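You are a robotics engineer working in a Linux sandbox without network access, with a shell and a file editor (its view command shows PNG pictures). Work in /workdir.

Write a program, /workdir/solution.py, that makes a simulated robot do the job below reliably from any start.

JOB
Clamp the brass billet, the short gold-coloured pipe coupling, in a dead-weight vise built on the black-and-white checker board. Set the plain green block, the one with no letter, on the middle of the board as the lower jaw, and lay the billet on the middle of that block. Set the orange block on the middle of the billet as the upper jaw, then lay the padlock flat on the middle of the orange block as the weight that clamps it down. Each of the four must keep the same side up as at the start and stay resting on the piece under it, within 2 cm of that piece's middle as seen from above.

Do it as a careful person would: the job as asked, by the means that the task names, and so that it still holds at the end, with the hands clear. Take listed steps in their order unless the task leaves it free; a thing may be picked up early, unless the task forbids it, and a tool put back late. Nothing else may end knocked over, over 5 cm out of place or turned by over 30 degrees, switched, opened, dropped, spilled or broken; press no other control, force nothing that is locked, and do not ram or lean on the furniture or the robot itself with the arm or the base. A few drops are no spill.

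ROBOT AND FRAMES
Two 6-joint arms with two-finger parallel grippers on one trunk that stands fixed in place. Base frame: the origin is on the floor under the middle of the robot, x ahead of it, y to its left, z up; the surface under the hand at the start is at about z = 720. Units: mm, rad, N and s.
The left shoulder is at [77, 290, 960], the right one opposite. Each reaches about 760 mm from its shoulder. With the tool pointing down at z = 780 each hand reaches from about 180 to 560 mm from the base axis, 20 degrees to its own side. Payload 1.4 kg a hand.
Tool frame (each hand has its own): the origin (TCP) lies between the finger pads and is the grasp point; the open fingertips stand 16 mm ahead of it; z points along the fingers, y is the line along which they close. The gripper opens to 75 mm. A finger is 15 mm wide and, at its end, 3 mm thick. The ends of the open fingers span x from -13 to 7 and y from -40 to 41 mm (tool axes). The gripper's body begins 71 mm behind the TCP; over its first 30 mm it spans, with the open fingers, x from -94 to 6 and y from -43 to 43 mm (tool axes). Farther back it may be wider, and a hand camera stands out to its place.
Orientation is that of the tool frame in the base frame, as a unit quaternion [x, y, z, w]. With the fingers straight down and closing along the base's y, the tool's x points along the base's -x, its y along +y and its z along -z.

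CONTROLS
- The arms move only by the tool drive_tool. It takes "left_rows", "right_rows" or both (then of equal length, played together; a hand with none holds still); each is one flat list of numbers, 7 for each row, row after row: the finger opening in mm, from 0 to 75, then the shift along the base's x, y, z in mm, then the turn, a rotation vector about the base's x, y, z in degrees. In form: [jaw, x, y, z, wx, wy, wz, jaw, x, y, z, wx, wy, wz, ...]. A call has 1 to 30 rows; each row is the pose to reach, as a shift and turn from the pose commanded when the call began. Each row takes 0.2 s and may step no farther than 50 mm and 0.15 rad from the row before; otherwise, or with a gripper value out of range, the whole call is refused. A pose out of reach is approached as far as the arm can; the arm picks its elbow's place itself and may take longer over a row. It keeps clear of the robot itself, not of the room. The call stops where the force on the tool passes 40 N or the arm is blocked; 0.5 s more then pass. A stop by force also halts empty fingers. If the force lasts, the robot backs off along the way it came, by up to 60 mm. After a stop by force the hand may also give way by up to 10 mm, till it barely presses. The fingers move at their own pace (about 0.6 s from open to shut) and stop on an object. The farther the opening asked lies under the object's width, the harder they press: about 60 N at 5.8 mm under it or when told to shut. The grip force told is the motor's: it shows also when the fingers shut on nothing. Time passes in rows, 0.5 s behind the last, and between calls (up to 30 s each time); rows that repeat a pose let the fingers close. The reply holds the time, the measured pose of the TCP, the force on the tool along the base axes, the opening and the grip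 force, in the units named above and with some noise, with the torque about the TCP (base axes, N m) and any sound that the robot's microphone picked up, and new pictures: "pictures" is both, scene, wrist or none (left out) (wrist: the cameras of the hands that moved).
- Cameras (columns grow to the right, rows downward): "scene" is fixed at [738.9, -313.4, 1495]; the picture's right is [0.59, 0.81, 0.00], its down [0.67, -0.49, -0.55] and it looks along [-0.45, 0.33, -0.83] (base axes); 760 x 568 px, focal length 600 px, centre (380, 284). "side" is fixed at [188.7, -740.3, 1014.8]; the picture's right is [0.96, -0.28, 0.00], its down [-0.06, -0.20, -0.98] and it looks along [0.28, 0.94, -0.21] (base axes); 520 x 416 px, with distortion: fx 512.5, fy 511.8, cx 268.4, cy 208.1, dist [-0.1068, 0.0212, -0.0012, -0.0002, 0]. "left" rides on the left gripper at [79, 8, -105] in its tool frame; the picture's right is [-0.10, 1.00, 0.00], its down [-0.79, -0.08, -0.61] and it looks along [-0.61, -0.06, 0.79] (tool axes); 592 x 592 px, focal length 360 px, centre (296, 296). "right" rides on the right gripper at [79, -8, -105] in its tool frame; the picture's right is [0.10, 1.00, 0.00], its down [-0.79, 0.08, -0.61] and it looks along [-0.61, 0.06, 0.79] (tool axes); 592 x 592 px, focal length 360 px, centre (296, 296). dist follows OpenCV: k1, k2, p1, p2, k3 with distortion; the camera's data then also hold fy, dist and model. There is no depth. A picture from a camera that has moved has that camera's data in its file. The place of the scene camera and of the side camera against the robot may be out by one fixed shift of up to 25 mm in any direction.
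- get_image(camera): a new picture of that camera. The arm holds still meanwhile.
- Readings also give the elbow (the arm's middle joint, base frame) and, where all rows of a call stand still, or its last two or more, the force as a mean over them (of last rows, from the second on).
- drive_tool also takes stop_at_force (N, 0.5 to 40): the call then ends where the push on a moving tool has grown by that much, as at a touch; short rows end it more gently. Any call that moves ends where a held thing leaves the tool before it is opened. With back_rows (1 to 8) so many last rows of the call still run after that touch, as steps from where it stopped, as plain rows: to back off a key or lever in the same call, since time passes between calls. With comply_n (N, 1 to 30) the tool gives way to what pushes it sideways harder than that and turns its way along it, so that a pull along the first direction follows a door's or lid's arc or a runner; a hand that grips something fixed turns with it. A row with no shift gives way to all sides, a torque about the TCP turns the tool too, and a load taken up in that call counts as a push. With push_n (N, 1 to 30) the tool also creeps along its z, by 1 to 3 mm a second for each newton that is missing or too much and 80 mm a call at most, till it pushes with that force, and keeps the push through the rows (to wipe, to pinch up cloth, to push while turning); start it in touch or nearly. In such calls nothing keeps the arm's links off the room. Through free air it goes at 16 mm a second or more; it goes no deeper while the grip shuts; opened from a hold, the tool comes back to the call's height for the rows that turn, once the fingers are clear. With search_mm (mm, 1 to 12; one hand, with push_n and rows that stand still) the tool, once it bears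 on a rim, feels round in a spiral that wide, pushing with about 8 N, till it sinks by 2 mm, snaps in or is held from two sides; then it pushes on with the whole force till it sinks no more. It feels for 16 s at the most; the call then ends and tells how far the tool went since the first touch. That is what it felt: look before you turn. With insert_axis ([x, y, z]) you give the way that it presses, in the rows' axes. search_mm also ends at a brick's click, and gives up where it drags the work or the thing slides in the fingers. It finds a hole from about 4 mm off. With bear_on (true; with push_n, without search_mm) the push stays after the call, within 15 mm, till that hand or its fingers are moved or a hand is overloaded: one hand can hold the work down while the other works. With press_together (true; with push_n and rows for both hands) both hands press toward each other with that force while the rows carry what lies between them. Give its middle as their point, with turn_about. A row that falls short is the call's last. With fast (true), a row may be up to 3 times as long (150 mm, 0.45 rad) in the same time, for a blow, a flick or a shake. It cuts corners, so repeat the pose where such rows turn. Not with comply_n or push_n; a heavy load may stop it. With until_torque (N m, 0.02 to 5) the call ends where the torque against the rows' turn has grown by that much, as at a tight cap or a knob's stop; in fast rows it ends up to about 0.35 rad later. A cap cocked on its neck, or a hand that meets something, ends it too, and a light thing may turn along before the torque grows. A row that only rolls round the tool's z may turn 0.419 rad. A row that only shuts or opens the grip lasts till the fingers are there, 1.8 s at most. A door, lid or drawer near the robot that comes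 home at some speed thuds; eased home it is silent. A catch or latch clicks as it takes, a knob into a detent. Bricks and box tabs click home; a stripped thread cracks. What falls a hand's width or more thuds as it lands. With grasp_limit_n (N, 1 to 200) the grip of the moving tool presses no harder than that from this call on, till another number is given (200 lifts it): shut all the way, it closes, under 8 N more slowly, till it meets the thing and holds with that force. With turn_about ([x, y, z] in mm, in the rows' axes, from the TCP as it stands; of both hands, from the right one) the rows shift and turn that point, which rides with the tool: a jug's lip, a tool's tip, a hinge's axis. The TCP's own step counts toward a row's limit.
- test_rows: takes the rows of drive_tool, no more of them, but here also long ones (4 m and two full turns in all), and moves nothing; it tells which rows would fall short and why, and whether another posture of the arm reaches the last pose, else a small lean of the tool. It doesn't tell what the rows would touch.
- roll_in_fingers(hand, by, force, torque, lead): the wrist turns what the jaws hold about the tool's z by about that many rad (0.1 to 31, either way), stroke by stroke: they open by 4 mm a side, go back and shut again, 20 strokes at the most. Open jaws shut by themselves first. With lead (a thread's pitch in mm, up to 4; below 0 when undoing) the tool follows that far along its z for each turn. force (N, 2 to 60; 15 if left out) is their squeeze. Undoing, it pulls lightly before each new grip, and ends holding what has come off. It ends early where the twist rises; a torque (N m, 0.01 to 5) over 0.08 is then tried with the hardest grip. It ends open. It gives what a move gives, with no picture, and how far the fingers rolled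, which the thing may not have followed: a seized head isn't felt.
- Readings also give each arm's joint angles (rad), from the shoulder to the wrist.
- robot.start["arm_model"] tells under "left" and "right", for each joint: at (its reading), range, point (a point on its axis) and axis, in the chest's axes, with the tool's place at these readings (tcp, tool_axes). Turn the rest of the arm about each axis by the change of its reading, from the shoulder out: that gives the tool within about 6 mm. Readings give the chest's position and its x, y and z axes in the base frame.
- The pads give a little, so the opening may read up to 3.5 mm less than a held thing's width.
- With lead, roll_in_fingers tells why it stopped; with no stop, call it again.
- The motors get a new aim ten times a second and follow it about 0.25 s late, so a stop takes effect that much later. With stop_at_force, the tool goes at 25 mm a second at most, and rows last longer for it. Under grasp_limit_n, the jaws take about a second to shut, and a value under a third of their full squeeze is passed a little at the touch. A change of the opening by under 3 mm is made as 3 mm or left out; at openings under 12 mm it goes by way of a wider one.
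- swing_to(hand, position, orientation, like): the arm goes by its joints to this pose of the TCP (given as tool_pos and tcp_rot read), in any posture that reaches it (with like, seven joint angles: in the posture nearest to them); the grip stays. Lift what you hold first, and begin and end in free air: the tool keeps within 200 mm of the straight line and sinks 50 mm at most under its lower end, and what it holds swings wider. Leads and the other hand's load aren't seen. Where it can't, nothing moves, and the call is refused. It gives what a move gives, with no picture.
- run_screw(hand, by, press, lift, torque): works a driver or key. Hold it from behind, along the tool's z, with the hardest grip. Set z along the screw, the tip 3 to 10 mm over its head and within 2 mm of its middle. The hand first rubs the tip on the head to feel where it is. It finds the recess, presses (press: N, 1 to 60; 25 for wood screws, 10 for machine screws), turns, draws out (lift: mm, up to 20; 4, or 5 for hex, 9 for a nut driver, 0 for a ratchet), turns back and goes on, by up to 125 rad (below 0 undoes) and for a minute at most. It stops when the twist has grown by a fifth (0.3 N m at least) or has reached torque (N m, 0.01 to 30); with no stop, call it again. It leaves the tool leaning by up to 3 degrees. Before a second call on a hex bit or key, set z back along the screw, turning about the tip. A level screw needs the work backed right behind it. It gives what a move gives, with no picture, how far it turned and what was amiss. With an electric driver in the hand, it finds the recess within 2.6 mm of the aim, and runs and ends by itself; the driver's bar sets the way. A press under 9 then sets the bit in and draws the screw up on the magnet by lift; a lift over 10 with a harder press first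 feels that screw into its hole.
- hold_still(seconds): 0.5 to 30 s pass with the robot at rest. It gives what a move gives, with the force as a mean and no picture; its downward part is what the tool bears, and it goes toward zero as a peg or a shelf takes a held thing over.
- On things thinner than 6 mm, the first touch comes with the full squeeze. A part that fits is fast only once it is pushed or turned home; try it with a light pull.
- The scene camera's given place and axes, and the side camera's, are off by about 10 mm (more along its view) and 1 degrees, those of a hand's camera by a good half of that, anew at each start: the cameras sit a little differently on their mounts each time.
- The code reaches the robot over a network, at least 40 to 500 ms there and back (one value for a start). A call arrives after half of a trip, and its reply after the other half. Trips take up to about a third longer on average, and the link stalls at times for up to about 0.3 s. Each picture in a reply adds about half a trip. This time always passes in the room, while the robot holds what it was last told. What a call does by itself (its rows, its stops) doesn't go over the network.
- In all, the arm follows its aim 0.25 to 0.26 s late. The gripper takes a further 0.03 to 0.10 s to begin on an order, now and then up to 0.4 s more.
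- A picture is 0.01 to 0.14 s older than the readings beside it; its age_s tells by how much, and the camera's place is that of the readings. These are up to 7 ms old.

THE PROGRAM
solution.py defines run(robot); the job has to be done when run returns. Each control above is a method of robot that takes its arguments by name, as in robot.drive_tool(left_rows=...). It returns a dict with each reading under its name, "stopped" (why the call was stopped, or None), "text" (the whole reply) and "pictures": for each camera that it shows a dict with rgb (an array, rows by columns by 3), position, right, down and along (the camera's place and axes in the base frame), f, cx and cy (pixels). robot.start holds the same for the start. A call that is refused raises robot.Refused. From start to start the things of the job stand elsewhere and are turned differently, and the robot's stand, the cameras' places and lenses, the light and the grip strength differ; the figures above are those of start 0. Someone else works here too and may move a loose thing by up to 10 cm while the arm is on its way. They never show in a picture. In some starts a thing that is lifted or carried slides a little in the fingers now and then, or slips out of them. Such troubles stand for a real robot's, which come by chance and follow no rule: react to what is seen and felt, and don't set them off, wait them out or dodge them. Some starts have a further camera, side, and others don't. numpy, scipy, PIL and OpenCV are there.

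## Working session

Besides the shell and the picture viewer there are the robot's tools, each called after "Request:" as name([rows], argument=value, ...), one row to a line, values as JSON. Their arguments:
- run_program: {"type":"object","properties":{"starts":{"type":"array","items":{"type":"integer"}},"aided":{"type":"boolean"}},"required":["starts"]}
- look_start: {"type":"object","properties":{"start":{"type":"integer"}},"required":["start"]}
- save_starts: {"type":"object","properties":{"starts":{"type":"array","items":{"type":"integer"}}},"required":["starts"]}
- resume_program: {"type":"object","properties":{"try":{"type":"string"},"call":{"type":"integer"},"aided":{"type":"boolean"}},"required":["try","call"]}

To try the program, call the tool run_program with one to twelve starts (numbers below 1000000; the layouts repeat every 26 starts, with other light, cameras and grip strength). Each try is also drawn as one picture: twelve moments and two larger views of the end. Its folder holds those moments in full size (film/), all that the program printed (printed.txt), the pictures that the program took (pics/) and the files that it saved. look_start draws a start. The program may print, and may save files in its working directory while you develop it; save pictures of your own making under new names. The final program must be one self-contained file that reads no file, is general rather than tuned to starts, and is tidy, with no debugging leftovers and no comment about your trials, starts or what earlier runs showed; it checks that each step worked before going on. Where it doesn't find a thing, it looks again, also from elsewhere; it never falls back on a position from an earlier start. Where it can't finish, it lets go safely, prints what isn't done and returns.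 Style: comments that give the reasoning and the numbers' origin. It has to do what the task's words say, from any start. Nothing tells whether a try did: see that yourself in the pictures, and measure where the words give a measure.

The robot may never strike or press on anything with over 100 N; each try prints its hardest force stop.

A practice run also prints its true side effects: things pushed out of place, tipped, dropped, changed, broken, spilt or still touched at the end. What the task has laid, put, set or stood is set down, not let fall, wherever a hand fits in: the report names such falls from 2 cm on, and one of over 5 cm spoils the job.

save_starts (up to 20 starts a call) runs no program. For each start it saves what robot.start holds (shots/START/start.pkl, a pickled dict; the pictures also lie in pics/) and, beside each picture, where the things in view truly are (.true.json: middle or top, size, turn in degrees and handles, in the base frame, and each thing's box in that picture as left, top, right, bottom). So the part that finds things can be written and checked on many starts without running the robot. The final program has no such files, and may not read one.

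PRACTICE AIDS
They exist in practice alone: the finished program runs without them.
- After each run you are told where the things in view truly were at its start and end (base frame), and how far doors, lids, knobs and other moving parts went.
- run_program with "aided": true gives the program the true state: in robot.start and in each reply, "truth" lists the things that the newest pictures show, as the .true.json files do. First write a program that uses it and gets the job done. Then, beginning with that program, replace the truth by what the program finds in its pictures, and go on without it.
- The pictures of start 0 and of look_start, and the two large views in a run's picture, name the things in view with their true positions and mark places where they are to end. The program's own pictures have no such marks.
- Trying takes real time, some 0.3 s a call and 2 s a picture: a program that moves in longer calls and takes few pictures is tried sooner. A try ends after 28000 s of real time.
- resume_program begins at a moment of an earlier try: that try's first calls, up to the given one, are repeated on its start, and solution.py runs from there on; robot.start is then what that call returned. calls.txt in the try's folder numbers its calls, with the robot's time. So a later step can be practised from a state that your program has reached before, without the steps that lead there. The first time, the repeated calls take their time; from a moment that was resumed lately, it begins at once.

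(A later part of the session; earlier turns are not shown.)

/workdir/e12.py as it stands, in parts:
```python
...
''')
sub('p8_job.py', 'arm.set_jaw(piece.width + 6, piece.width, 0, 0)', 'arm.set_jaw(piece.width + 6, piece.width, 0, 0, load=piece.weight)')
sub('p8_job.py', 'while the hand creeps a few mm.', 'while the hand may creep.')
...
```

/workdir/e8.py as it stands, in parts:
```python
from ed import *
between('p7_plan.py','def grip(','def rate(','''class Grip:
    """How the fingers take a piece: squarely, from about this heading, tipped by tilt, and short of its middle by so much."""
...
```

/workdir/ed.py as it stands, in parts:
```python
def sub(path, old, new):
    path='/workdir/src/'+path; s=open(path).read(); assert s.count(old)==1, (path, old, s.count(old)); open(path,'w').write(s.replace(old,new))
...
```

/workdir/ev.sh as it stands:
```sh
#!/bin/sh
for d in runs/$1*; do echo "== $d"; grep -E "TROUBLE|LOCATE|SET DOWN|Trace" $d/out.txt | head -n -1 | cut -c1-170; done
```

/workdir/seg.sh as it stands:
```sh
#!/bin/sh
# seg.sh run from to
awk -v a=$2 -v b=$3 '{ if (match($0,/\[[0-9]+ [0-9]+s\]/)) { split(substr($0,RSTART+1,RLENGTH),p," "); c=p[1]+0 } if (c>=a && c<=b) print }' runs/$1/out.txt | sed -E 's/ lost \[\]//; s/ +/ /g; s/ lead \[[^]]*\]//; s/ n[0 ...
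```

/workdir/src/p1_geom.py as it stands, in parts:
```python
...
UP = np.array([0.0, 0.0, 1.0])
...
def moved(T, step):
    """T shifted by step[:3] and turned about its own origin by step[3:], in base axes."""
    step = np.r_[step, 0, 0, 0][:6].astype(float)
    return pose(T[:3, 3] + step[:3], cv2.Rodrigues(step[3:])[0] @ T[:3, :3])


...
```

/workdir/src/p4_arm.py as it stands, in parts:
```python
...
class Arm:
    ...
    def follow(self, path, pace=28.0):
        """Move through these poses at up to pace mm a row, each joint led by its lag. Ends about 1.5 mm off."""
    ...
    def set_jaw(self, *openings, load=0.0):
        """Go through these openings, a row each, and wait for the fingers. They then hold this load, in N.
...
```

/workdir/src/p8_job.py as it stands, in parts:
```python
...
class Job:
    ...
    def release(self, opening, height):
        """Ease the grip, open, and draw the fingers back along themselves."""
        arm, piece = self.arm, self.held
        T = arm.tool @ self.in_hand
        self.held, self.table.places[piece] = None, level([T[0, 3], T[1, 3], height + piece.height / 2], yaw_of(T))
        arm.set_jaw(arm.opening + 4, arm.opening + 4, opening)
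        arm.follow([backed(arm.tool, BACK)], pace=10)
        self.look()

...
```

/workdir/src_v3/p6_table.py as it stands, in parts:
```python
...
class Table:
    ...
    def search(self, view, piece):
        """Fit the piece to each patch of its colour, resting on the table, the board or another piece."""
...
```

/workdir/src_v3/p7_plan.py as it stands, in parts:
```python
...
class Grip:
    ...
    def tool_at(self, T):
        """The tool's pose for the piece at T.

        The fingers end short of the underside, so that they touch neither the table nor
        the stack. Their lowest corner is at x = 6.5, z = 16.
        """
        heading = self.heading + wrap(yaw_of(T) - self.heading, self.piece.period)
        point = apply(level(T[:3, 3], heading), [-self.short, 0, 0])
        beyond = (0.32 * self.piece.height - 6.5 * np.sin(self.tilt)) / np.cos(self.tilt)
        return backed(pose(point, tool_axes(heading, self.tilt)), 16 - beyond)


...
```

```bash
cd /workdir; ./ev.sh 017_; python3 m1.py 017_; ./seg.sh 017_start51 118 142 230; python3 m2.py 017_ | head -12
```

```text
== runs/017_start51
[61 154s] TROUBLE the billet has moved | None
[129 293s] LOCATE padlock
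== runs/017_start57
[61 165s] TROUBLE the billet has moved | None
== runs/017_start58
== runs/017_start59
== runs/017_start60
== runs/017_start61
== runs/017_start62
== runs/017_start63
[62 175s] TROUBLE the billet has moved | None
== runs/017_start64
== runs/017_start65
[63 159s] TROUBLE the billet has moved | None
== runs/017_start66
[64 167s] TROUBLE the billet has moved | None
== runs/017_start67
017_start51 55 green    r hand [-0.3 -0.2  0.6] open:  back: 
017_start51 83 billet   r hand [-0.5  0.4  0. ] open:  back: 
017_start51 106 orange   l hand [0.4 0.3 0.4] open:  back: 
017_start51 126 padlock  r hand [ 0.  0. -1.] open: {'orange': [4, -6, 0], 'padlock': [4, -7, 0]} back: 
017_start57 53 green    r hand [-1.   0.2  0.4] open:  back: 
017_start57 83 billet   r hand [0.  0.4 0.3] open:  back: 
017_start57 105 orange   l hand [-0.1 -0.5  0.5] open:  back: 
017_start57 125 padlock  r hand [ 0.  -0.1  0.1] open:  back: 
017_start58 55 green    r hand [-0.4 -0.3  0.1] open:  back: 
017_start58 80 billet   r hand [ 0.  -0.4  0.2] open:  back: 
017_start58 100 orange   l hand [ 0.  -0.2  0.4] open:  back: 
017_start58 124 padlock  r hand [1.2 0.2 3. ] open: {'padlock': [-2, -1, 1]} back: 
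017_start59 57 green    l hand [-0.1 -0.3  0.3] open:  back: 
017_start59 76 billet   l hand [ 0.2  0.4 -0.3] open:  back: 
017_start59 97 orange   l hand [0.3 0.3 0.3] open:  back: 
017_start59 117 padlock  r hand [-0.6 -0.1 -1.4] open:  back: 
017_start60 55 green    r hand [-0.3  0.5  0. ] open:  back: 
017_start60 75 billet   r hand [-0.2  0.4  0.4] open:  back: 
017_start60 97 orange   l hand [ 0.5  0.7 -0.4] open:  back: 
017_start60 121 padlock  r hand [-0.3  0.7 -0.5] open:  back: 
017_start61 53 green    r hand [-0.2  0.9  0. ] open:  back: 
017_start61 72 billet   r hand [-0.4 -0.6 -0.7] open:  back: 
017_start61 91 orange   r hand [ 0.4 -1.1  0.1] open:  back: 
017_start61 110 padlock  r hand [0.1 0.  0.1] open:  back: 
017_start62 55 green    r hand [-0.2  0.4  0. ] open: {'green': [-1, 0, -2]} back: 
017_start62 76 billet   r hand [ 0.2 -0.4  0.1] open:  back: 
017_start62 97 orange   l hand [0.5 0.3 0.4] open:  back: 
017_start62 117 padlock  r hand [-0.6  0.4 -1. ] open:  back: 
017_start63 55 green    r hand [ 0.2 -0.5 -0.1] open:  back: 
017_start63 85 billet   l hand [0.2 0.4 0.2] open:  back: 
017_start63 104 orange   l hand [ 0.8  0.5 -0.6] open:  back: 
017_start63 126 padlock  r hand [-0.6 -0.8  0.6] open:  back: 
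017_start64 58 green    r hand [-0.7  0.5  0. ] open:  back: 
017_start64 77 billet   r hand [-0.4  0.7  0.3] open:  back: 
017_start64 97 orange   l hand [0.1 1.4 0.3] open:  back: 
017_start64 117 padlock  r hand [ 0.1 -0.5  0. ] open:  back: 
017_start65 57 green    r hand [0.  1.  0.6] open:  back: 
017_start65 85 billet   r hand [-0.1  0.5  0.2] open:  back: 
017_start65 105 orange   l hand [0.  0.4 0.5] open:  back: 
017_start65 125 padlock  r hand [ 0.1 -0.5  0. ] open:  back: 
017_start66 58 green    l hand [1.4 0.2 2.9] open:  back: 
017_start66 86 billet   l hand [0.1 0.8 0.3] open:  back: 
017_start66 107 orange   l hand [0.  0.3 1. ] open:  back: 
017_start66 126 padlock  l hand [-0.1  0.1  0. ] open:  back: 
017_start67 54 green    r hand [-0.3  0.8  0.4] open:  back: 
017_start67 73 billet   r hand [ 0.1 -0.5  0.1] open:  back: 
017_start67 93 orange   l hand [0.5 0.9 0.3] open:  back: 
017_start67 117 padlock  r hand [-0.3  0.6  0. ] open:  back: 
 [119 273s] follow to [ 462.2 -328.1 755.9] miss [ 0.2 0.6 -0.7 0.1 -0. 0.1] F [0.2, 0.8, -3.7]
[120 274s] look tool [ 462.4 -327.5 755.3] open 39.4 seen [] stack 3
 held padlock in hand [-0. 1.1 13.6] pose [469.2 -326.6 743.5 -1.9 -0.0 0.1] fit (1.0, 1.0, 1) TRUE [[480.0, -309.0, 742.0], 0]
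[120 274s] PUT padlock
 [121 280s] follow to [580.5 -74.4 866.2] miss [ 0.6 1.5 0.9 0.3 -0.2 0.1] F [-7.6, -2.7, -2.4]
[122 281s] look tool [581.2 -72.9 867.1] open 39.4 seen ['green', 'orange'] stack 3
 held padlock in hand [-0.1 1. 13.5] pose [586.5 -68.5 855.4 30.0 -0.2 -0.3] fit (0.91, 0.91, 1) TRUE [[590.0, -45.0, 856.0], 0]
 offset [ 2.7 -1.1 21.8] share 0.36 lean 0.4 board False true [13. 6. 44.] yaw -58.0 
 [123 283s] follow to [578.5 -71.7 850.8] miss [-0.8 -1.2 -4.5 -0.3 0.3 -0.2] F [4.0, 1.1, -0.1]
[124 284s] look tool [577.6 -72.9 846.3] open 39.4 seen ['green', 'orange'] stack 3
 held padlock in hand [-0.2 1.2 13.3] pose [582.8 -68.6 834.7 29.7 0.3 0.2] fit (0.9, 0.9, 1) TRUE [[586.0, -45.0, 835.0], 0]
 offset [-1.2 -0.6 0.4] share 0.22 lean 0.4 board False true [ 9. 6. 23.] yaw -59.0 
 [125 285s] follow to [577.6 -72.9 844.8] miss [ 1.5 0.8 1.2 0.3 -0.5 -0.1] F [12.0, 3.5, 3.2]
[126 286s] look tool [578.8 -72.3 845.8] open 39.4 seen ['green', 'orange'] stack 3
 held padlock in hand [-0.2 1.1 13.3] pose [584.1 -67.9 834.4 29.5 -0.2 -0.2] fit (0.84, 0.86, 46) TRUE [[587.0, -44.0, 835.0], 0]
 offset [0.3 0.1 0.5] share 0.06 lean 0.2 board False true [10. 7. 23.] yaw -58.0 
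[126 286s] RELEASE
 [128 292s] follow to [546.4 -91.2 909.7] miss [-0.1 -0.6 -4.1 -0.3 0.2 -0. ] F [5.4, 2.2, -0.3]
[129 293s] look tool [546.3 -91.9 905.7] open 74.5 seen ['green', 'orange', 'padlock'] stack 3
 offset [-4. 0.3 0.6] share 0.58 lean 0.2 board False true [10. 6. 23.] yaw -57.0 
[129 293s] LOCATE padlock
 [130 296s] follow to [ 554.6 -109.8 943.7] miss [ 0.3 0.4 1. 0. 0.1 -0. ] F [-4.3, -1.1, -1.4]
[131 297s] look tool [ 555. -109.4 944.7] open 74.5 seen ['green', 'orange'] stack 4
 [132 302s] follow to [536.7 -65.9 943.7] miss [ 0.6 -0.4 2.2 0.3 -0.2 0.1] F [-5.7, -4.8, -2.2]
[133 303s] look tool [537.3 -66.3 945.9] open 74.5 seen [] stack 4
 [134 307s] follow to [523.1 -97.5 933.9] miss [-1. 0. -0.1 -0.4 0.4 -0.1] F [4.1, 2.7, 0.8]
[135 308s] look tool [522.1 -97.5 933.7] open 74.5 seen ['billet', 'orange'] lost ['padlock'] stack 3
 [136 312s] follow to [ 440. -165. 1040.] miss [ 0.2 -0.7 1.1 0.2 -0.1 0. ] F [1.4, 0.9, -1.7]
[137 312s] look tool [ 440.2 -165.8 1041.2] open 74.5 seen ['green', 'orange', 'padlock'] stack 3
 offset [ 0.5 -0.2 -0. ] share 0.07 lean 0.1 board False true [10. 6. 23.] yaw -57.0 
[137 312s] LOCATE padlock
 [138 317s] follow to [ 559.8 -111.7 942.7] miss [ 0.3 -0.6 0.6 -0. 0. 0.1] F [-7.1, -2.4, -1.8]
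[139 318s] look tool [ 560.2 -112.3 943.3] open 74.5 seen ['green', 'orange', 'padlock'] stack 4
 [140 324s] follow to [ 240. -375. 960.] miss [ 0.5 -1. 1.4 -0.2 -0.5 0.1] F [2.9, -0.2, 1.2]
cpu 38.676800739
still 641 tool move mean [ 0.  0. -0.] sd [0.1  0.09 0.15] cmd-read mean [0.69 0.05 0.1 ] sd [2.18 1.69 5.11]
   cmd-read q mean [ 0.04  0.09 -0.14 -0.13  0.02  0.02] sd [0.2  0.74 0.53 0.49 0.33 0.3 ]
   dq mean [ 0.  0. -0. -0. -0. -0.] sd [0.01 0.03 0.07 0.06 0.03 0.03] corr [0.35 0.14 0.1  0.12 0.17 0.17]
jaw 0 tool move mean nan sd nan cmd-read mean nan sd nan
   cmd-read q mean nan sd nan/workdir/m2.py:24: RuntimeWarning: Mean of empty slice.
  print(kind,len(X),'tool move mean',P.mean(0),'sd',P.std(0),'cmd-read mean',C.mean(0),'sd',C.std(0))
numpy/_core/_methods.py:144: RuntimeWarning: invalid value encountered in scalar divide
  ret = ret.dtype.type(ret / rcount)
numpy/_core/_methods.py:222: RuntimeWarning: Degrees of freedom <= 0 for slice
  ret = _var(a, axis=axis, dtype=dtype, out=out, ddof=ddof,
numpy/_core/_methods.py:180: RuntimeWarning: invalid value encountered in divide
  arrmean = um.true_divide(arrmean, div, out=arrmean,
numpy/_core/_methods.py:214: RuntimeWarning: invalid value encountered in scalar divide
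  ret = ret.dtype.type(ret / rcount)
/workdir/m2.py:25: RuntimeWarning: Mean of empty slice.
  print('   cmd-read q mean',X.mean(0),'sd',X.std(0)); print('   dq mean',Y.mean(0),'sd',Y.std(0),'corr',np.array([np.corrcoef(X[:,j],Y[:,j])[0,1] for j in range(6)]))
Traceback (most recent call last):
  File "/workdir/m2.py", line 25, in <module>
    print('   cmd-read q mean',X.mean(0),'sd',X.std(0)); print('   dq mean',Y.mean(0),'sd',Y.std(0),'corr',np.array([np.corrcoef(X[:,j],Y[:,j])[0,1] for j in range(6)]))
                                                                                                                                 ~^^^^^
IndexError: too many indices for array: array is 1-dimensional, but 2 were indexed
```

```bash
cd /workdir && cat t8.py; python3 t8.py 017_start51 124 126 129 131 133
```

```text
from show import *
V=views(sys.argv[1]); 
cv2.imwrite('viz/a.png',np.hstack([tile(V[int(c)],3,(180,20,420,360)) for c in sys.argv[2:]])[:,:,::-1])
```

View /workdir/viz/a.png

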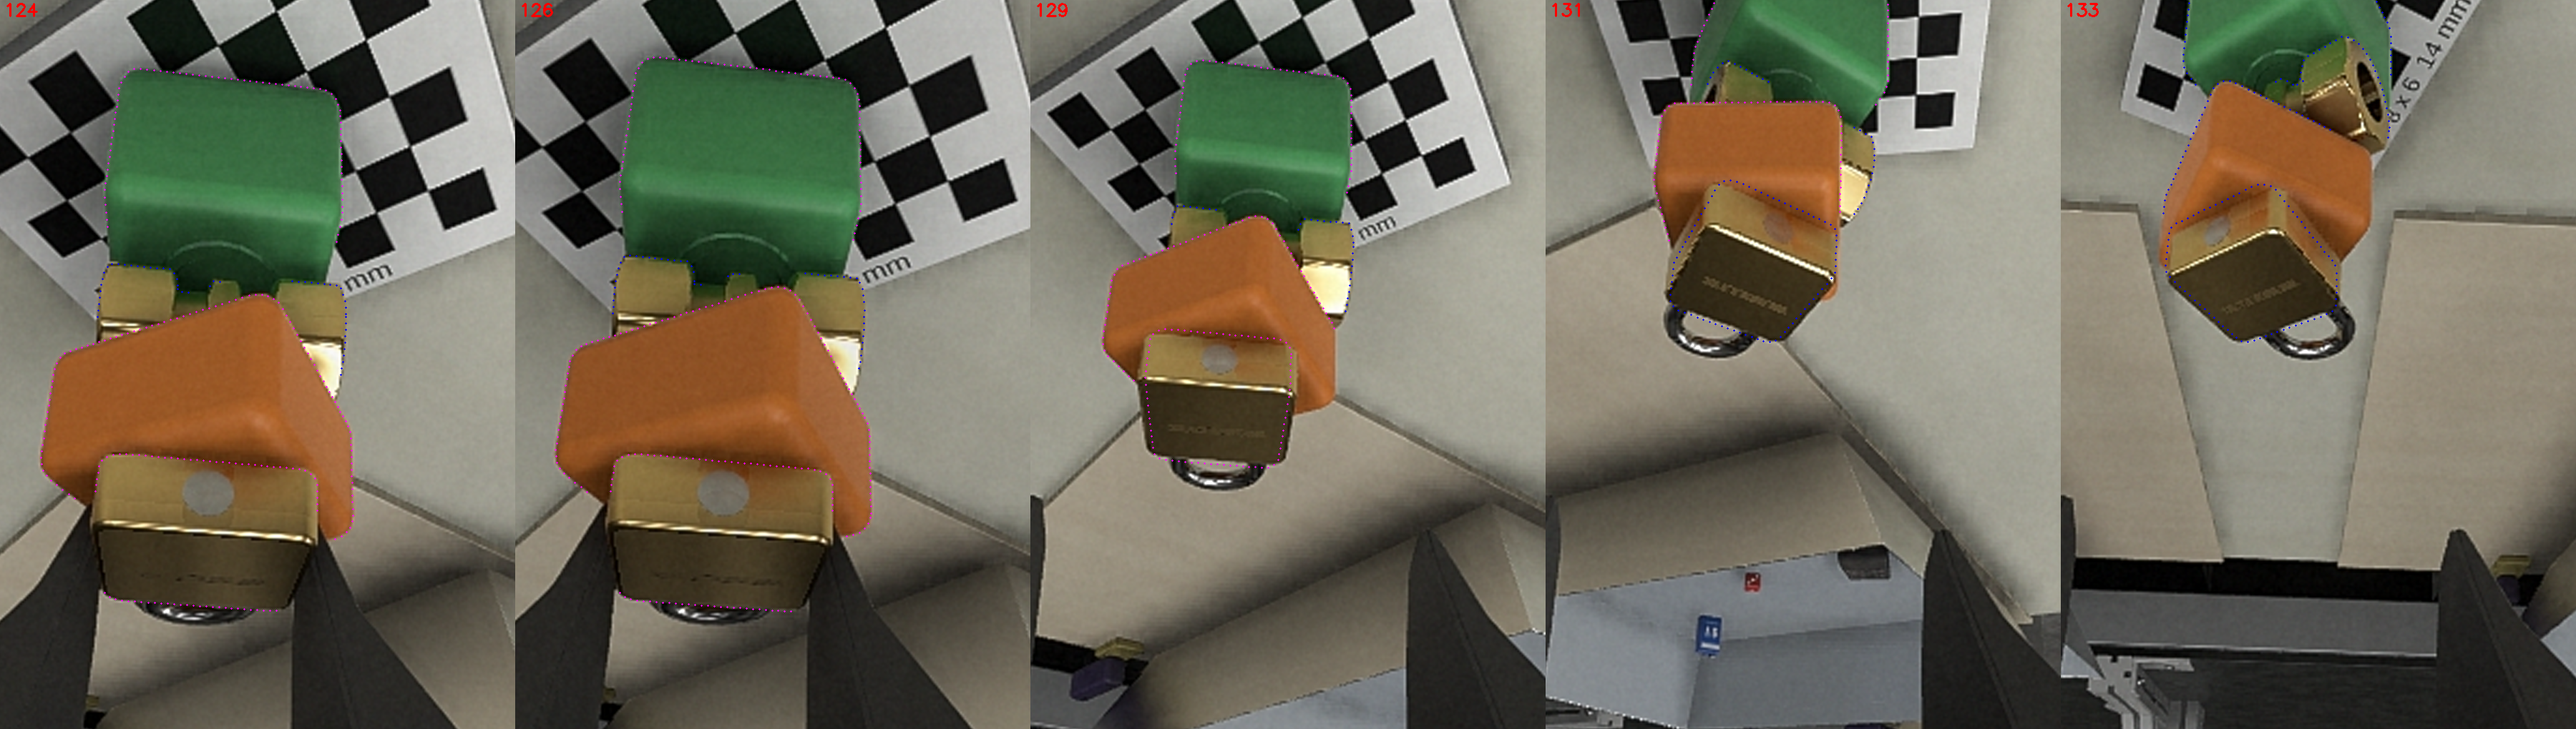

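```bash
cd /workdir && cat > m4.py <<'EOF'
import re,sys,glob,numpy as np,collections
np.set_printoptions(suppress=True,precision=1,linewidth=200)
D=collections.defaultdict(list); N=collections.defaultdict(list)
for f in sorted(sum((glob.glob(f'runs/{p}*/out.txt') for p in sys.argv[1:]),[])):
    cur=None
    for l in open(f):
        m=re.search(r'PUT (\w+)',l)
        if m: cur=m.group(1); k=0
        elif re.search('RELEASE|TROUBLE',l):
            if cur and 'RELEASE' in l: N[cur].append(k)
            cur=None
        elif cur and 'follow' in l:
            miss=np.array(re.search(r'miss \[([^]]*)\]',l).group(1).split(),float)
            if k<2: D[cur,k].append(miss[:3])
            k+=1
for key in sorted(D):
    a=np.array(D[key]); print(key,len(a),'mean',a.mean(0),'sd',a.std(0),'min z',a[:,2].min())
print({k:v for k,v in N.items()})
EOF
python3 m4.py 015_ 016_; python3 m4.py 017_
cat > e13.py <<'EOF'
from ed import *
sub('p8_job.py', '''        """Ease the grip, open, and draw the fingers back along themselves."""''', '''        """Ease the grip, rise so that the fingertips don't brush what bears the piece, open, and draw back."""''')
sub('p8_job.py', '''        arm.set_jaw(arm.opening + 4, arm.opening + 4, opening)
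''', '''        arm.set_jaw(arm.opening + 6)
        arm.follow([moved(arm.tool, UP * 6)], pace=4)
        arm.set_jaw(opening)
''')
sub('p7_plan.py', '''        The fingers end short of the underside, so that they touch neither the table nor
        the stack. Their lowest corner is at x = 6.5, z = 16.''', '''        The fingers end 2 mm and a tenth of its height above its underside, so that they touch
        neither the table nor the stack. Their lowest corner is at x = 6.5, z = 16.''')
sub('p7_plan.py', '(0.32 * self.piece.height - 6.5', '(0.4 * self.piece.height - 2 - 6.5')
EOF
python3 e13.py && ./build.sh
```

```text
('billet', 0) 22 mean [-2.1 -0.5 -1.8] sd [1.  1.2 1.3] min z -5.2
('billet', 1) 22 mean [-1.8 -0.4 -1.3] sd [1.4 1.  1.6] min z -3.9
('green', 0) 22 mean [-0.8 -0.2 -0.1] sd [0.8 0.7 1.4] min z -3.9
('green', 1) 22 mean [-0.1 -0.3  1. ] sd [1.6 1.1 1.7] min z -2.3
('orange', 0) 22 mean [-0.9 -0.  -0.1] sd [0.8 0.8 1. ] min z -1.7
('orange', 1) 22 mean [-0.6  0.2  0.3] sd [1.2 0.8 2.4] min z -4.9
('padlock', 0) 24 mean [-2.9 -0.8 -4. ] sd [0.8 0.9 1. ] min z -5.8
('padlock', 1) 22 mean [-1.8 -0.8 -2.8] sd [1.  0.9 1.2] min z -5.2
{'green': [4, 4, 3, 3, 4, 3, 3, 3, 3, 3, 3, 3, 4, 4, 4, 4, 4, 4, 4, 4, 4, 3], 'billet': [4, 3, 3, 3, 3, 4, 3, 4, 3, 3, 3, 3, 3, 3, 3, 3, 3, 3, 4, 3, 4, 3], 'orange': [4, 5, 4, 3, 3, 5, 3, 4, 4, 3, 4, 4, 3, 4, 3, 4, 6, 4, 3, 3, 3, 4], 'padlock': [4, 4, 3, 5, 3, 3, 3, 5, 3, 3, 3, 5, 4, 4, 3, 3, 3, 6, 6, 4, 7, 5]}
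('billet', 0) 12 mean [0.1 0.1 1.3] sd [0.8 0.6 1.5] min z -2.6
('billet', 1) 12 mean [-0.5  0.2  0.3] sd [0.9 0.6 1.6] min z -3.5
('green', 0) 12 mean [ 0.5 -0.2  1.4] sd [0.9 0.9 1.1] min z -1.5
('green', 1) 12 mean [0.7 0.1 1.4] sd [1.1 0.7 1.3] min z -1.1
('orange', 0) 12 mean [-0.2  0.1  1.2] sd [1.  0.6 1.3] min z -1.3
('orange', 1) 12 mean [-0.3  0.3  0.2] sd [1.  1.1 1.2] min z -1.7
('padlock', 0) 12 mean [-0.1  0.3  1. ] sd [0.7 0.8 1. ] min z -1.3
('padlock', 1) 12 mean [-0.9 -0.3 -1.1] sd [0.6 0.6 1.7] min z -4.5
{'green': [4, 3, 4, 5, 4, 3, 4, 4, 4, 4, 5, 3], 'billet': [4, 4, 4, 3, 4, 3, 4, 5, 3, 4, 4, 3], 'orange': [5, 4, 3, 4, 4, 3, 4, 3, 3, 3, 4, 3], 'padlock': [3, 3, 5, 3, 5, 3, 3, 4, 3, 3, 3, 5]}
```

Request:
run_program(starts=[51,68,69,70,71,72,73,74,75,76,77,78], aided=true)

```text
start 51: the program ran to its end; ended at 312 s after 137 calls; force stops 0; side effects: none; picture: runs/018_start51/film.png
truly, at the start (base frame, mm): toy block middle [410.0, 50.0, 740.0], turned -43.0 degrees; checker board middle [578.0, -46.0, 725.0], turned 157.0 degrees; brass coupling middle [423.0, -79.0, 734.0], turned -90.0 degrees; toy block middle [537.0, 115.0, 735.0], turned 155.0 degrees; padlock middle [480.0, -310.0, 727.0], turned -90.0 degrees
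truly, at the end (base frame, mm): toy block middle [578.0, -51.0, 750.0], turned -58.0 degrees; checker board middle [578.0, -46.0, 725.0], turned 157.0 degrees; brass coupling middle [576.0, -50.0, 783.0], turned -58.0 degrees; toy block middle [577.0, -49.0, 812.0], turned 152.0 degrees; padlock middle [585.0, -43.0, 835.0], turned -58.0 degrees
The vise stands: green block, billet, orange block, padlock.

start 68: the program ran to its end; ended at 325 s after 137 calls; force stops 0; side effects: none; picture: runs/018_start68/film.png
truly, at the start (base frame, mm): toy block middle [436.0, 126.0, 740.0], turned 87.0 degrees; checker board middle [618.0, 14.0, 725.0], turned -170.0 degrees; brass coupling middle [476.0, -67.0, 734.0], turned -90.0 degrees; toy block middle [589.0, 118.0, 735.0], turned 79.0 degrees; padlock middle [457.0, -260.0, 727.0], turned -90.0 degrees
truly, at the end (base frame, mm): toy block middle [624.0, 11.0, 750.0], turned 74.0 degrees; checker board middle [618.0, 15.0, 725.0], turned -170.0 degrees; brass coupling middle [624.0, 10.0, 783.0], turned -121.0 degrees; toy block middle [625.0, 11.0, 812.0], turned 59.0 degrees; padlock middle [636.0, 19.0, 835.0], turned -62.0 degrees
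The vise stands: green block, billet, orange block, padlock.

start 69: the program ran to its end; ended at 339 s after 134 calls; force stops 0; side effects: none; picture: runs/018_start69/film.png
truly, at the start (base frame, mm): toy block middle [386.0, 181.0, 740.0], turned -25.0 degrees; checker board middle [512.0, -116.0, 725.0], turned -174.0 degrees; brass coupling middle [393.0, 5.0, 734.0], turned -90.0 degrees; toy block middle [549.0, 124.0, 735.0], turned -12.0 degrees; padlock middle [344.0, -133.0, 727.0], turned -90.0 degrees
truly, at the end (base frame, mm): toy block middle [511.0, -119.0, 750.0], turned -58.0 degrees; checker board middle [512.0, -116.0, 725.0], turned -174.0 degrees; brass coupling middle [509.0, -120.0, 783.0], turned -73.0 degrees; toy block middle [508.0, -122.0, 812.0], turned -43.0 degrees; padlock middle [519.0, -118.0, 835.0], turned -72.0 degrees
The vise stands: green block, billet, orange block, padlock.

start 70: the program ran to its end; ended at 362 s after 169 calls; force stops 0; side effects: none; picture: runs/018_start70/film.png
truly, at the start (base frame, mm): toy block middle [408.0, 98.0, 740.0], turned -46.0 degrees; checker board middle [556.0, -114.0, 725.0], turned 6.0 degrees; brass coupling middle [434.0, 13.0, 734.0], turned -90.0 degrees; toy block middle [594.0, 44.0, 735.0], turned 151.0 degrees; padlock middle [404.0, -203.0, 727.0], turned -90.0 degrees
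truly, at the end (base frame, mm): toy block middle [561.0, -110.0, 750.0], turned -78.0 degrees; checker board middle [565.0, -110.0, 725.0], turned 8.0 degrees; brass coupling middle [557.0, -111.0, 783.0], turned -75.0 degrees; toy block middle [562.0, -116.0, 812.0], turned 135.0 degrees; padlock middle [571.0, -116.0, 835.0], turned -77.0 degrees
The vise stands: green block, billet, orange block, padlock.

start 71: the program ran to its end; ended at 293 s after 132 calls; force stops 0; side effects: none; picture: runs/018_start71/film.png
truly, at the start (base frame, mm): toy block middle [427.0, 143.0, 740.0], turned 67.0 degrees; checker board middle [586.0, -64.0, 725.0], turned -176.0 degrees; brass coupling middle [460.0, 13.0, 734.0], turned -90.0 degrees; toy block middle [591.0, 174.0, 735.0], turned 172.0 degrees; padlock middle [414.0, -176.0, 727.0], turned -90.0 degrees
truly, at the end (base frame, mm): toy block middle [583.0, -70.0, 750.0], turned 31.0 degrees; checker board middle [586.0, -64.0, 725.0], turned -176.0 degrees; brass coupling middle [585.0, -69.0, 783.0], turned -59.0 degrees; toy block middle [585.0, -69.0, 812.0], turned 151.0 degrees; padlock middle [594.0, -65.0, 835.0], turned -74.0 degrees
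The vise stands: green block, billet, orange block, padlock.

start 72: the program ran to its end; ended at 276 s after 128 calls; force stops 0; side effects: none; picture: runs/018_start72/film.png
truly, at the start (base frame, mm): toy block middle [449.0, 51.0, 740.0], turned 114.0 degrees; checker board middle [576.0, -147.0, 725.0], turned 79.0 degrees; brass coupling middle [446.0, -57.0, 734.0], turned -90.0 degrees; toy block middle [605.0, 52.0, 735.0], turned -122.0 degrees; padlock middle [405.0, -289.0, 727.0], turned -90.0 degrees
truly, at the end (base frame, mm): toy block middle [570.0, -146.0, 750.0], turned 105.0 degrees; checker board middle [576.0, -147.0, 725.0], turned 79.0 degrees; brass coupling middle [570.0, -146.0, 783.0], turned -74.0 degrees; toy block middle [570.0, -146.0, 812.0], turned -164.0 degrees; padlock middle [578.0, -143.0, 835.0], turned -74.0 degrees
The vise stands: green block, billet, orange block, padlock.

start 73: the program ran to its end; ended at 342 s after 167 calls; force stops 0; side effects: none; picture: runs/018_start73/film.png
truly, at the start (base frame, mm): toy block middle [340.0, 136.0, 740.0], turned 12.0 degrees; checker board middle [514.0, -116.0, 725.0], turned 137.0 degrees; brass coupling middle [341.0, 52.0, 734.0], turned -90.0 degrees; toy block middle [542.0, 22.0, 735.0], turned -162.0 degrees; padlock middle [363.0, -48.0, 727.0], turned -90.0 degrees; yo-yo middle [727.0, 325.0, 748.0], turned -89.0 degrees; door stop middle [704.0, 457.0, 745.0], turned -111.0 degrees
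truly, at the end (base frame, mm): toy block middle [508.0, -120.0, 750.0], turned -61.0 degrees; checker board middle [514.0, -116.0, 725.0], turned 137.0 degrees; brass coupling middle [506.0, -121.0, 783.0], turned -75.0 degrees; toy block middle [504.0, -123.0, 812.0], turned -165.0 degrees; padlock middle [515.0, -119.0, 835.0], turned -76.0 degrees
The vise stands: green block, billet, orange block, padlock.

start 74: the program ran to its end; ended at 305 s after 141 calls; force stops 0; side effects: none; picture: runs/018_start74/film.png
truly, at the start (base frame, mm): toy block middle [458.0, 117.0, 740.0], turned -160.0 degrees; checker board middle [617.0, -99.0, 725.0], turned 9.0 degrees; brass coupling middle [524.0, 33.0, 734.0], turned -90.0 degrees; toy block middle [589.0, 121.0, 735.0], turned 91.0 degrees; padlock middle [480.0, -196.0, 727.0], turned -90.0 degrees
truly, at the end (base frame, mm): toy block middle [614.0, -98.0, 750.0], turned -164.0 degrees; checker board middle [617.0, -99.0, 725.0], turned 9.0 degrees; brass coupling middle [612.0, -97.0, 783.0], turned -74.0 degrees; toy block middle [614.0, -98.0, 812.0], turned 61.0 degrees; padlock middle [623.0, -95.0, 835.0], turned -74.0 degrees
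The vise stands: green block, billet, orange block, padlock.

start 75: the program ran to its end; ended at 435 s after 179 calls; force stops 0; side effects: none; picture: runs/018_start75/film.png
truly, at the start (base frame, mm): toy block middle [369.0, 49.0, 740.0], turned -89.0 degrees; checker board middle [529.0, -84.0, 725.0], turned 121.0 degrees; brass coupling middle [350.0, -131.0, 734.0], turned -90.0 degrees; toy block middle [453.0, 70.0, 735.0], turned 106.0 degrees; padlock middle [379.0, -197.0, 727.0], turned -90.0 degrees
truly, at the end (base frame, mm): toy block middle [528.0, -84.0, 750.0], turned -62.0 degrees; checker board middle [529.0, -84.0, 725.0], turned 121.0 degrees; brass coupling middle [525.0, -85.0, 783.0], turned -62.0 degrees; toy block middle [525.0, -85.0, 812.0], turned 118.0 degrees; padlock middle [533.0, -80.0, 835.0], turned -62.0 degrees
The vise stands: green block, billet, orange block, padlock.

start 76: the program ran to its end; ended at 790 s after 299 calls; force stops 0; side effects: none; picture: runs/018_start76/film.png
truly, at the start (base frame, mm): toy block middle [350.0, 162.0, 740.0], turned -177.0 degrees; checker board middle [501.0, -31.0, 725.0], turned 11.0 degrees; brass coupling middle [390.0, 88.0, 734.0], turned -90.0 degrees; toy block middle [467.0, 155.0, 735.0], turned 75.0 degrees; padlock middle [360.0, 6.0, 727.0], turned -90.0 degrees
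truly, at the end (base frame, mm): toy block middle [497.0, -32.0, 750.0], turned 119.0 degrees; checker board middle [501.0, -31.0, 725.0], turned 11.0 degrees; brass coupling middle [496.0, -35.0, 784.0], turned -121.0 degrees; toy block middle [496.0, -35.0, 812.0], turned 59.0 degrees; padlock middle [487.0, 97.0, 727.0], turned -76.0 degrees
Not done: billet, orange block, padlock (the billet is not to be seen lying right side up).

start 77: the program ran to its end; ended at 324 s after 139 calls; force stops 0; side effects: none; picture: runs/018_start77/film.png
truly, at the start (base frame, mm): toy block middle [410.0, 50.0, 740.0], turned -43.0 degrees; checker board middle [578.0, -46.0, 725.0], turned 157.0 degrees; brass coupling middle [423.0, -79.0, 734.0], turned -90.0 degrees; toy block middle [537.0, 115.0, 735.0], turned 155.0 degrees; padlock middle [480.0, -310.0, 727.0], turned -90.0 degrees
truly, at the end (base frame, mm): toy block middle [572.0, -48.0, 750.0], turned -59.0 degrees; checker board middle [578.0, -46.0, 725.0], turned 157.0 degrees; brass coupling middle [570.0, -48.0, 783.0], turned -58.0 degrees; toy block middle [573.0, -49.0, 812.0], turned 152.0 degrees; padlock middle [578.0, -46.0, 835.0], turned -59.0 degrees
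The vise stands: green block, billet, orange block, padlock.

start 78: the program ran to its end; ended at 313 s after 138 calls; force stops 0; side effects: none; picture: runs/018_start78/film.png
truly, at the start (base frame, mm): toy block middle [413.0, 91.0, 740.0], turned 37.0 degrees; checker board middle [597.0, -53.0, 725.0], turned -63.0 degrees; brass coupling middle [393.0, 12.0, 734.0], turned -90.0 degrees; toy block middle [540.0, 121.0, 735.0], turned 69.0 degrees; padlock middle [404.0, -221.0, 727.0], turned -90.0 degrees
truly, at the end (base frame, mm): toy block middle [600.0, -53.0, 750.0], turned 29.0 degrees; checker board middle [597.0, -53.0, 725.0], turned -63.0 degrees; brass coupling middle [600.0, -52.0, 783.0], turned -60.0 degrees; toy block middle [600.0, -52.0, 812.0], turned 59.0 degrees; padlock middle [608.0, -46.0, 835.0], turned -61.0 degrees
The vise stands: green block, billet, orange block, padlock.
```

```bash
cd /workdir; ./ev.sh 018_; python3 m1.py 018_ | grep '{'
```

```text
== runs/018_start51
== runs/018_start68
== runs/018_start69
== runs/018_start70
[122 272s] TROUBLE the right arm was stopped | stopped in row 6 (right hand): the held thing left the tool; the commanded pose is now the measured one
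[138 302s] TROUBLE the right arm was stopped | stopped in row 8 (right hand): the held thing left the tool; the commanded pose is now the measured one
[143 310s] LOCATE padlock
== runs/018_start71
== runs/018_start72
== runs/018_start73
[63 156s] TROUBLE the billet has moved | None
[80 185s] TROUBLE the right arm was stopped | stopped in row 8 (right hand): the held thing left the tool; the commanded pose is now the measured one
[138 288s] TROUBLE the right arm was stopped | stopped in row 7 (right hand): the held thing left the tool; the commanded pose is now the measured one
== runs/018_start74
[65 153s] TROUBLE the billet has moved | None
== runs/018_start75
[65 180s] TROUBLE the billet has moved | None
[130 319s] TROUBLE a pose is out of reach | None
[132 322s] TROUBLE the padlock cannot be set down as it is held | None
[134 326s] TROUBLE the padlock cannot be set down as it is held | None
[136 330s] SET DOWN padlock [array([ 414., -105.,  720.])]
[150 360s] LOCATE billet
== runs/018_start76
[129 304s] LOCATE padlock
[141 329s] SET DOWN padlock [array([465.,  99., 720.])]
[156 357s] LOCATE green block
[158 363s] LOCATE billet
[201 496s] TROUBLE the billet is not to be seen lying right side up | None
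[204 500s] LOCATE billet
[248 640s] TROUBLE the billet is not to be seen lying right side up | None
[251 644s] LOCATE billet
== runs/018_start77
[65 167s] TROUBLE the billet has moved | None
== runs/018_start78
018_start70 80 billet   r hand [-0.4 -1.7  0.8] open: {'billet': [-2, 0, 0]} back: 
018_start72 53 green    r hand [-0.9  0.  -0.4] open: {'green': [-2, 0, -2]} back: 
018_start73 122 orange   r hand [ 0.  -0.6  0.3] open: {'orange': [-1, -1, -2]} back: 
018_start75 145 padlock  r hand [ 1.  -0.5  0.2] open: {'padlock': [0, 0, -2]} back: 
018_start76 102 orange   l hand [0.1 0.  0.7] open: {'orange': [0, 0, -2]} back: 
018_start77 131 padlock  r hand [-0.2 -0.7 -0.2] open: {'padlock': [-2, -1, 0]} back: 
```

```bash
cd /workdir && ./seg.sh 018_start76 98 175 210
```

```text
[98 239s] look tool [486.1 -28.8 825.5] open 49.1 seen ['green', 'billet'] stack 2
 held orange in hand [ 2.3 -0. 5.8] pose [486.4 -29.1 819.2 -29.6 -0.2 0.1] fit (0.94, 0.94, 1) TRUE [[495.0, -35.0, 821.0], 0]
 offset [ 0.2 -0.5 7.4] share 0.07 lean 0.3 board False true [ 0. 0. 37.] yaw 59.0 
 [99 241s] follow to [485.9 -28.4 821.5] miss [-0.2 -0.1 0.1 0.1 0.1 0.1] F [-0.1, 0.5, 1.0]
[100 242s] look tool [485.7 -28.4 821.7] open 49.1 seen ['green', 'billet'] stack 2
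 held orange in hand [2.3 0. 5.8] pose [486.0 -28.6 815.4 -29.8 0.1 -0.0] fit (1.0, 1.0, 1) TRUE [[494.0, -34.0, 817.0], 0]
 offset [-0. 0. 3.3] share 0.01 lean 0.1 board False true [-1. 1. 33.] yaw 59.0 
 [101 243s] follow to [485.7 -28.4 817.3] miss [ 0.7 -0.5 1.7 -0.2 -0.3 0.1] F [0.2, -0.7, 1.1]
[102 244s] look tool [486.2 -28.9 819. ] open 49.1 seen ['green', 'billet'] stack 2
 held orange in hand [ 2.4 -0. 5.9] pose [486.6 -29.1 812.7 -29.9 -0.4 -0.1] fit (1.0, 1.0, 1) TRUE [[495.0, -35.0, 814.0], 0]
 offset [ 0.7 -0.7 0.7] share 0.16 lean 0.4 board False true [ 0. 0. 30.] yaw 59.0 
[102 244s] RELEASE
 [104 248s] follow to [486.3 -28.9 825.7] miss [ 0.2 0.6 -2.6 0.2 0.2 -0.1] F [1.9, -1.0, -1.8]
 [106 253s] follow to [459.1 -12.3 890.2] miss [-2.4 -0.4 -4.1 0.3 0.3 -0.5] F [5.6, -4.3, -0.3]
[107 254s] look tool [456.7 -12.8 886. ] open 75.0 seen ['green', 'orange'] stack 2
 offset [ 0.6 -0.5 0. ] share 0.12 lean 0.3 board False true [ 0. 0. 28.] yaw 59.0 
[107 254s] TAKE padlock heading 1 tilt 15 short 0 open 75.0 [339.2 12.4 727.5 1.3 0.1 -0.0]
 [108 261s] follow to [240. 374.8 960. ] miss [ 1.3 0. 2.6 0.2 -0.7 -0.2] F [1.3, -0.6, -2.1]
 [109 267s] follow to [316.3 11.8 813. ] miss [-1.2 0.7 0.2 0.1 0.1 0. ] F [0.5, -0.2, 2.2]
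[111 270s] look tool [315.2 12.1 813.5] open 75.0 seen ['green', 'billet', 'padlock'] stack 3
 [112 273s] follow to [330.7 11.1 761.3] miss [ 1.2 1.1 0.8 -0.2 -0.4 -0. ] F [-1.8, -2.2, 1.5]
[113 274s] look tool [331.9 12.2 762.2] open 75.0 seen ['green', 'padlock'] stack 3
 [114 276s] follow to [335.5 11.4 739. ] miss [-1.3 0.7 1.3 -0.2 -0. 0.3] F [-1.4, -1.4, 1.2]
[115 277s] look tool [334.1 12. 740.3] open 75.0 seen ['padlock'] stack 3
 [117 281s] follow to [334.2 12. 755.5] miss [ 0.1 -0.6 -1. 0. 0. 0. ] F [0.9, 1.6, -3.5]
[118 282s] look tool [334.4 11.5 754.6] open 39.4 seen [] stack 3
 held padlock in hand [-0.3 -0.1 14.2] pose [338.4 11.4 740.9 0.8 -0.0 0.2] fit (1.0, 1.0, 1) TRUE [[360.0, 6.0, 741.0], 0]
[118 282s] PUT padlock
 [119 288s] follow to [482.4 -29.9 867.2] miss [-1.2 -0.8 1.1 0.1 -0.3 -0.1] F [-7.2, -2.0, -2.4]
[120 289s] look tool [481.4 -30.7 868.3] open 39.4 seen ['green', 'orange'] stack 3
 held padlock in hand [-0.4 -0.1 14.1] pose [485.0 -28.7 854.8 29.8 -0.2 -0.2] fit (1.0, 1.0, 1) TRUE [[504.0, -32.0, 855.0], 0]
 offset [-0.6 -2. 20.5] share 0.19 lean 0.3 board False true [ 9. 3. 43.] yaw -61.0 
 [121 291s] follow to [482. -28.6 853. ] miss [ 0.2 -1.5 -0.4 -0. 0.4 0.2] F [0.8, 0.2, 0.1]
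[122 292s] look tool [482.1 -30.2 852.5] open 39.4 seen ['green', 'orange'] stack 3
 held padlock in hand [-0.4 -0. 14.1] pose [485.5 -28.2 838.9 30.1 0.4 -0.0] fit (1.0, 1.0, 1) TRUE [[504.0, -31.0, 838.0], 1]
 offset [-0.5 -0.9 4.5] share 0.09 lean 0.4 board False true [ 9. 4. 26.] yaw -61.0 
 [123 294s] follow to [482.1 -30.2 846.9] miss [-0.1 0.1 1.2 -0. -0. 0. ] F [-1.5, -1.2, 1.2]
[124 294s] look tool [482. -30. 848.2] open 39.4 seen ['green', 'orange'] stack 3
 held padlock in hand [-0.4 -0.1 14. ] pose [485.4 -28.1 834.7 30.1 0.4 -0.0] fit (0.95, 0.95, 1) TRUE [[504.0, -31.0, 834.0], 1]
 offset [-1.1 -1.1 0.5] share 0.14 lean 0.4 board False true [ 8. 4. 22.] yaw -61.0 
[124 294s] RELEASE
 [126 298s] follow to [482.1 -30.7 854.5] miss [-0.3 0.5 -0.9 -0. -0. 0.4] F [7.2, 4.1, 0.5]
 [128 303s] follow to [464.4 -40.5 923.9] miss [-0.3 -0.4 -2.7 -0.2 0.4 0.3] F [-1.9, -0.2, -2.9]
[129 304s] look tool [464.3 -40.9 921.4] open 75.0 seen ['green', 'orange', 'padlock'] stack 3
 offset [-0.9 -0.7 0. ] share 0.12 lean 0.3 board False true [ 8. 5. 23.] yaw -61.0 
[129 304s] LOCATE padlock
 [130 306s] follow to [445.8 -49.6 966. ] miss [-0.4 -0.5 -2.9 -0.2 0.2 0. ] F [4.6, 2.6, 1.0]
[131 307s] look tool [445.4 -50.1 963.1] open 75.0 seen ['green', 'orange', 'padlock'] stack 4
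[131 307s] TAKE padlock heading 30 tilt 30 short 0 open 75.0 [485.8 -27.3 834.3 29.9 -0.1 -0.0]
 [132 312s] follow to [446.8 -49.7 912.3] miss [-0.3 -0. 0.6 -0.1 0.2 -0.2] F [4.3, 2.9, -0.6]
[134 314s] look tool [445.6 -50.8 911.7] open 75.0 seen ['green', 'orange', 'padlock'] stack 0
 offset [-3.7 -3.8 0.1] share 0.44 lean 0.1 board True true [-4. -1. 25.] yaw 119.0 
 [135 318s] follow to [468. -38.9 870.2] miss [-0.1 0.1 -0.4 -0.2 0.1 -0.3] F [-4.2, -2.5, 0.7]
[136 319s] look tool [468. -38.7 869.9] open 75.0 seen ['green', 'orange', 'padlock'] stack 0
 offset [-4.5 -3. 0.1] share 0.45 lean 0.1 board False true [-4. -1. 25.] yaw 119.0 
 [137 322s] follow to [478.6 -31.3 847.1] miss [-0.7 -0.7 0.7 0. -0. 0.3] F [-4.4, -3.0, -0.8]
[138 323s] look tool [477.8 -32. 847.9] open 75.0 seen ['green', 'orange', 'padlock'] stack 0
 offset [-4.8 -2.6 0.3] share 0.46 lean 0.1 board False true [-4. -1. 25.] yaw 119.0 
 [140 328s] follow to [478. -31.8 863.2] miss [ 2.6 1.5 1.9 0.2 -0.3 -0.1] F [4.2, 2.1, -2.3]
[141 329s] look tool [480.6 -30.3 865. ] open 39.4 seen ['green', 'orange'] stack 0
 held padlock in hand [-0.1 -0.2 15.8] pose [487.7 -26.4 851.5 30.0 -0.3 -0.4] fit (0.98, 0.98, 1) TRUE [[506.0, -30.0, 851.0], 0]
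 offset [-3.9 -2.4 1.3] share 0.38 lean 0.1 board False true [-4. -1. 25.] yaw 119.0 
[141 329s] SET DOWN padlock [array([465., 99., 720.])]
 [142 335s] follow to [457.2 97.1 761.2] miss [-0.2 1.8 3.2 0.3 -0.1 -0.4] F [-4.5, -4.8, -0.7]
 [143 337s] follow to [457. 99. 758.4] miss [ 1. 1.1 1.6 0.4 -0.3 -0.1] F [0.7, 0.8, -0.2]
 [144 338s] follow to [457. 99. 755.4] miss [ 0.2 1.4 -0.4 0.2 -0.1 -0.1] F [-4.8, -5.4, -0.1]
 [145 340s] follow to [457. 99. 752.4] miss [-0.8 0. -1.1 -0.1 0. 0.1] F [-2.8, -2.2, -0.2]
 [146 341s] follow to [457. 99. 749.4] miss [ 0. 0.6 -1.3 -0.1 -0.1 0.2] F [-1.2, -1.7, -0.3]
 [147 342s] follow to [457. 99. 746.4] miss [-1.3 -1.1 -1.9 -0.2 0.1 0.2] F [0.7, 1.0, -0.3]
 [148 344s] follow to [457. 99. 743.4] miss [ 3.3 2.2 3.4 0.4 -0.5 -0. ] F [0.4, 0.4, -1.0]
 [149 345s] follow to [457. 99. 740.4] miss [ 0.7 -0.5 1.3 0.1 -0.2 -0.1] F [3.6, 4.1, 0.9]
 [150 346s] follow to [457. 99. 737.4] miss [ 1.6 0.6 4.3 0.4 -0.1 -0.3] F [-3.9, -6.2, 1.4]
 [151 348s] follow to [457. 99. 734.4] miss [ 1.9 1.6 6.8 0.4 -0.2 -0. ] F [2.5, 1.9, 3.2]
[151 348s] RELEASE
 [153 352s] follow to [459.6 100. 748. ] miss [-2.1 -2. -6.7 -0.5 0.4 0.1] F [2.2, 1.8, -1.5]
 [155 356s] follow to [422.4 89.1 807.4] miss [-1. -2.6 -5.1 -0.5 0.7 0.2] F [4.8, 5.3, -1.3]
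[156 357s] look tool [421.3 86.4 802.4] open 75.0 seen ['padlock'] stack 0
 offset [-3.9 -2.4 1.3] share 0.38 lean 0.1 board False true [-4. -1. 25.] yaw 119.0 
[156 357s] LOCATE green block
 [157 362s] follow to [448.3 -46.7 882.6] miss [-1.1 0.8 -0.5 -0.2 0.1 -0.2] F [-5.2, -2.5, 0.3]
[158 363s] look tool [447.3 -45.9 882. ] open 75.0 seen ['green', 'orange', 'padlock'] stack 0
 offset [-2.9 -4.5 -0.5] share 0.45 lean 0.1 board True true [-4. -1. 25.] yaw 119.0 
[158 363s] LOCATE billet
 [159 366s] follow to [447. -48.8 914.5] miss [-1.2 -0.2 -2.5 -0.1 0.3 -0.2] F [-1.2, 0.3, -2.9]
[160 367s] look tool [445.8 -49. 912.1] open 75.0 seen ['green', 'orange', 'padlock'] stack 1
 offset [-0.7 -2.8 -0. ] share 0.24 lean 0.7 board False true [-1. -3. 34.] yaw -121.0 
 [161 371s] follow to [453.2 -85.4 904.7] miss [ 0.5 -0.5 -0.2 0.3 -0.1 -0.1] F [5.0, 2.9, 1.7]
[162 372s] look tool [453.6 -85.8 904.4] open 75.0 seen ['green', 'orange', 'padlock'] stack 1
 offset [-0.9 -2.7 -0. ] share 0.24 lean 0.3 board False true [-1. -3. 34.] yaw -121.0 
 [163 377s] follow to [419.1 -27. 904.7] miss [-0.8 -0.5 -0.3 -0.2 0.3 0.1] F [-3.9, -4.5, -1.3]
[164 378s] look tool [418.3 -27.4 904.3] open 75.0 seen ['green', 'orange', 'padlock'] lost ['billet'] stack 1
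 [165 382s] follow to [411.5 -71.6 891.1] miss [-0.4 -0.2 -0. -0.2 0. -0.3] F [3.5, 1.9, -0.4]
[166 383s] look tool [411.1 -71.8 891. ] open 75.0 seen ['green', 'orange', 'padlock'] lost ['billet'] stack 1
 [167 387s] follow to [ 440. -165. 1040.] miss [-1.1 1. -0.2 0. -0.3 0.4] F [-4.4, -0.6, -2.9]
[168 388s] look tool [ 439. -164. 1039.8] open 75.0 seen ['orange'] lost ['billet'] stack 1
 [169 393s] follow to [ 240. -375.2 960. ] miss [-0. 0.4 1.3 -0. -0.5 -0. ] F [1.3, 1.4, 1.3]
 [170 397s] follow to [ 440. 165. 1040.] miss [ 0.8 1.1 -1. 0.1 0.4 0.1] F [-4.4, 3.3, -2.8]
[171 398s] look tool [ 440.8 166. 1039. ] open 75.0 seen ['orange'] lost ['billet'] stack 1
 [172 403s] follow to [240. 374.8 960. ] miss [ 0.3 0.2 1.9 -0.1 -0.2 0.1] F [2.7, 1.1, 0.9]
 [173 407s] follow to [ 340. -150. 1010.] miss [ 1.3 1. -0.3 -0.2 0.2 -0.2] F [-3.2, -2.0, -1.8]
[174 408s] look tool [ 341.3 -149. 1009.7] open 75.0 seen ['green', 'orange', 'padlock'] lost ['billet'] stack 1
 [175 412s] follow to [ 240. -375.2 960. ] miss [-0.5 -1.8 0.8 0.1 -0.2 -0.2] F [2.1, 0.6, 2.2]
```

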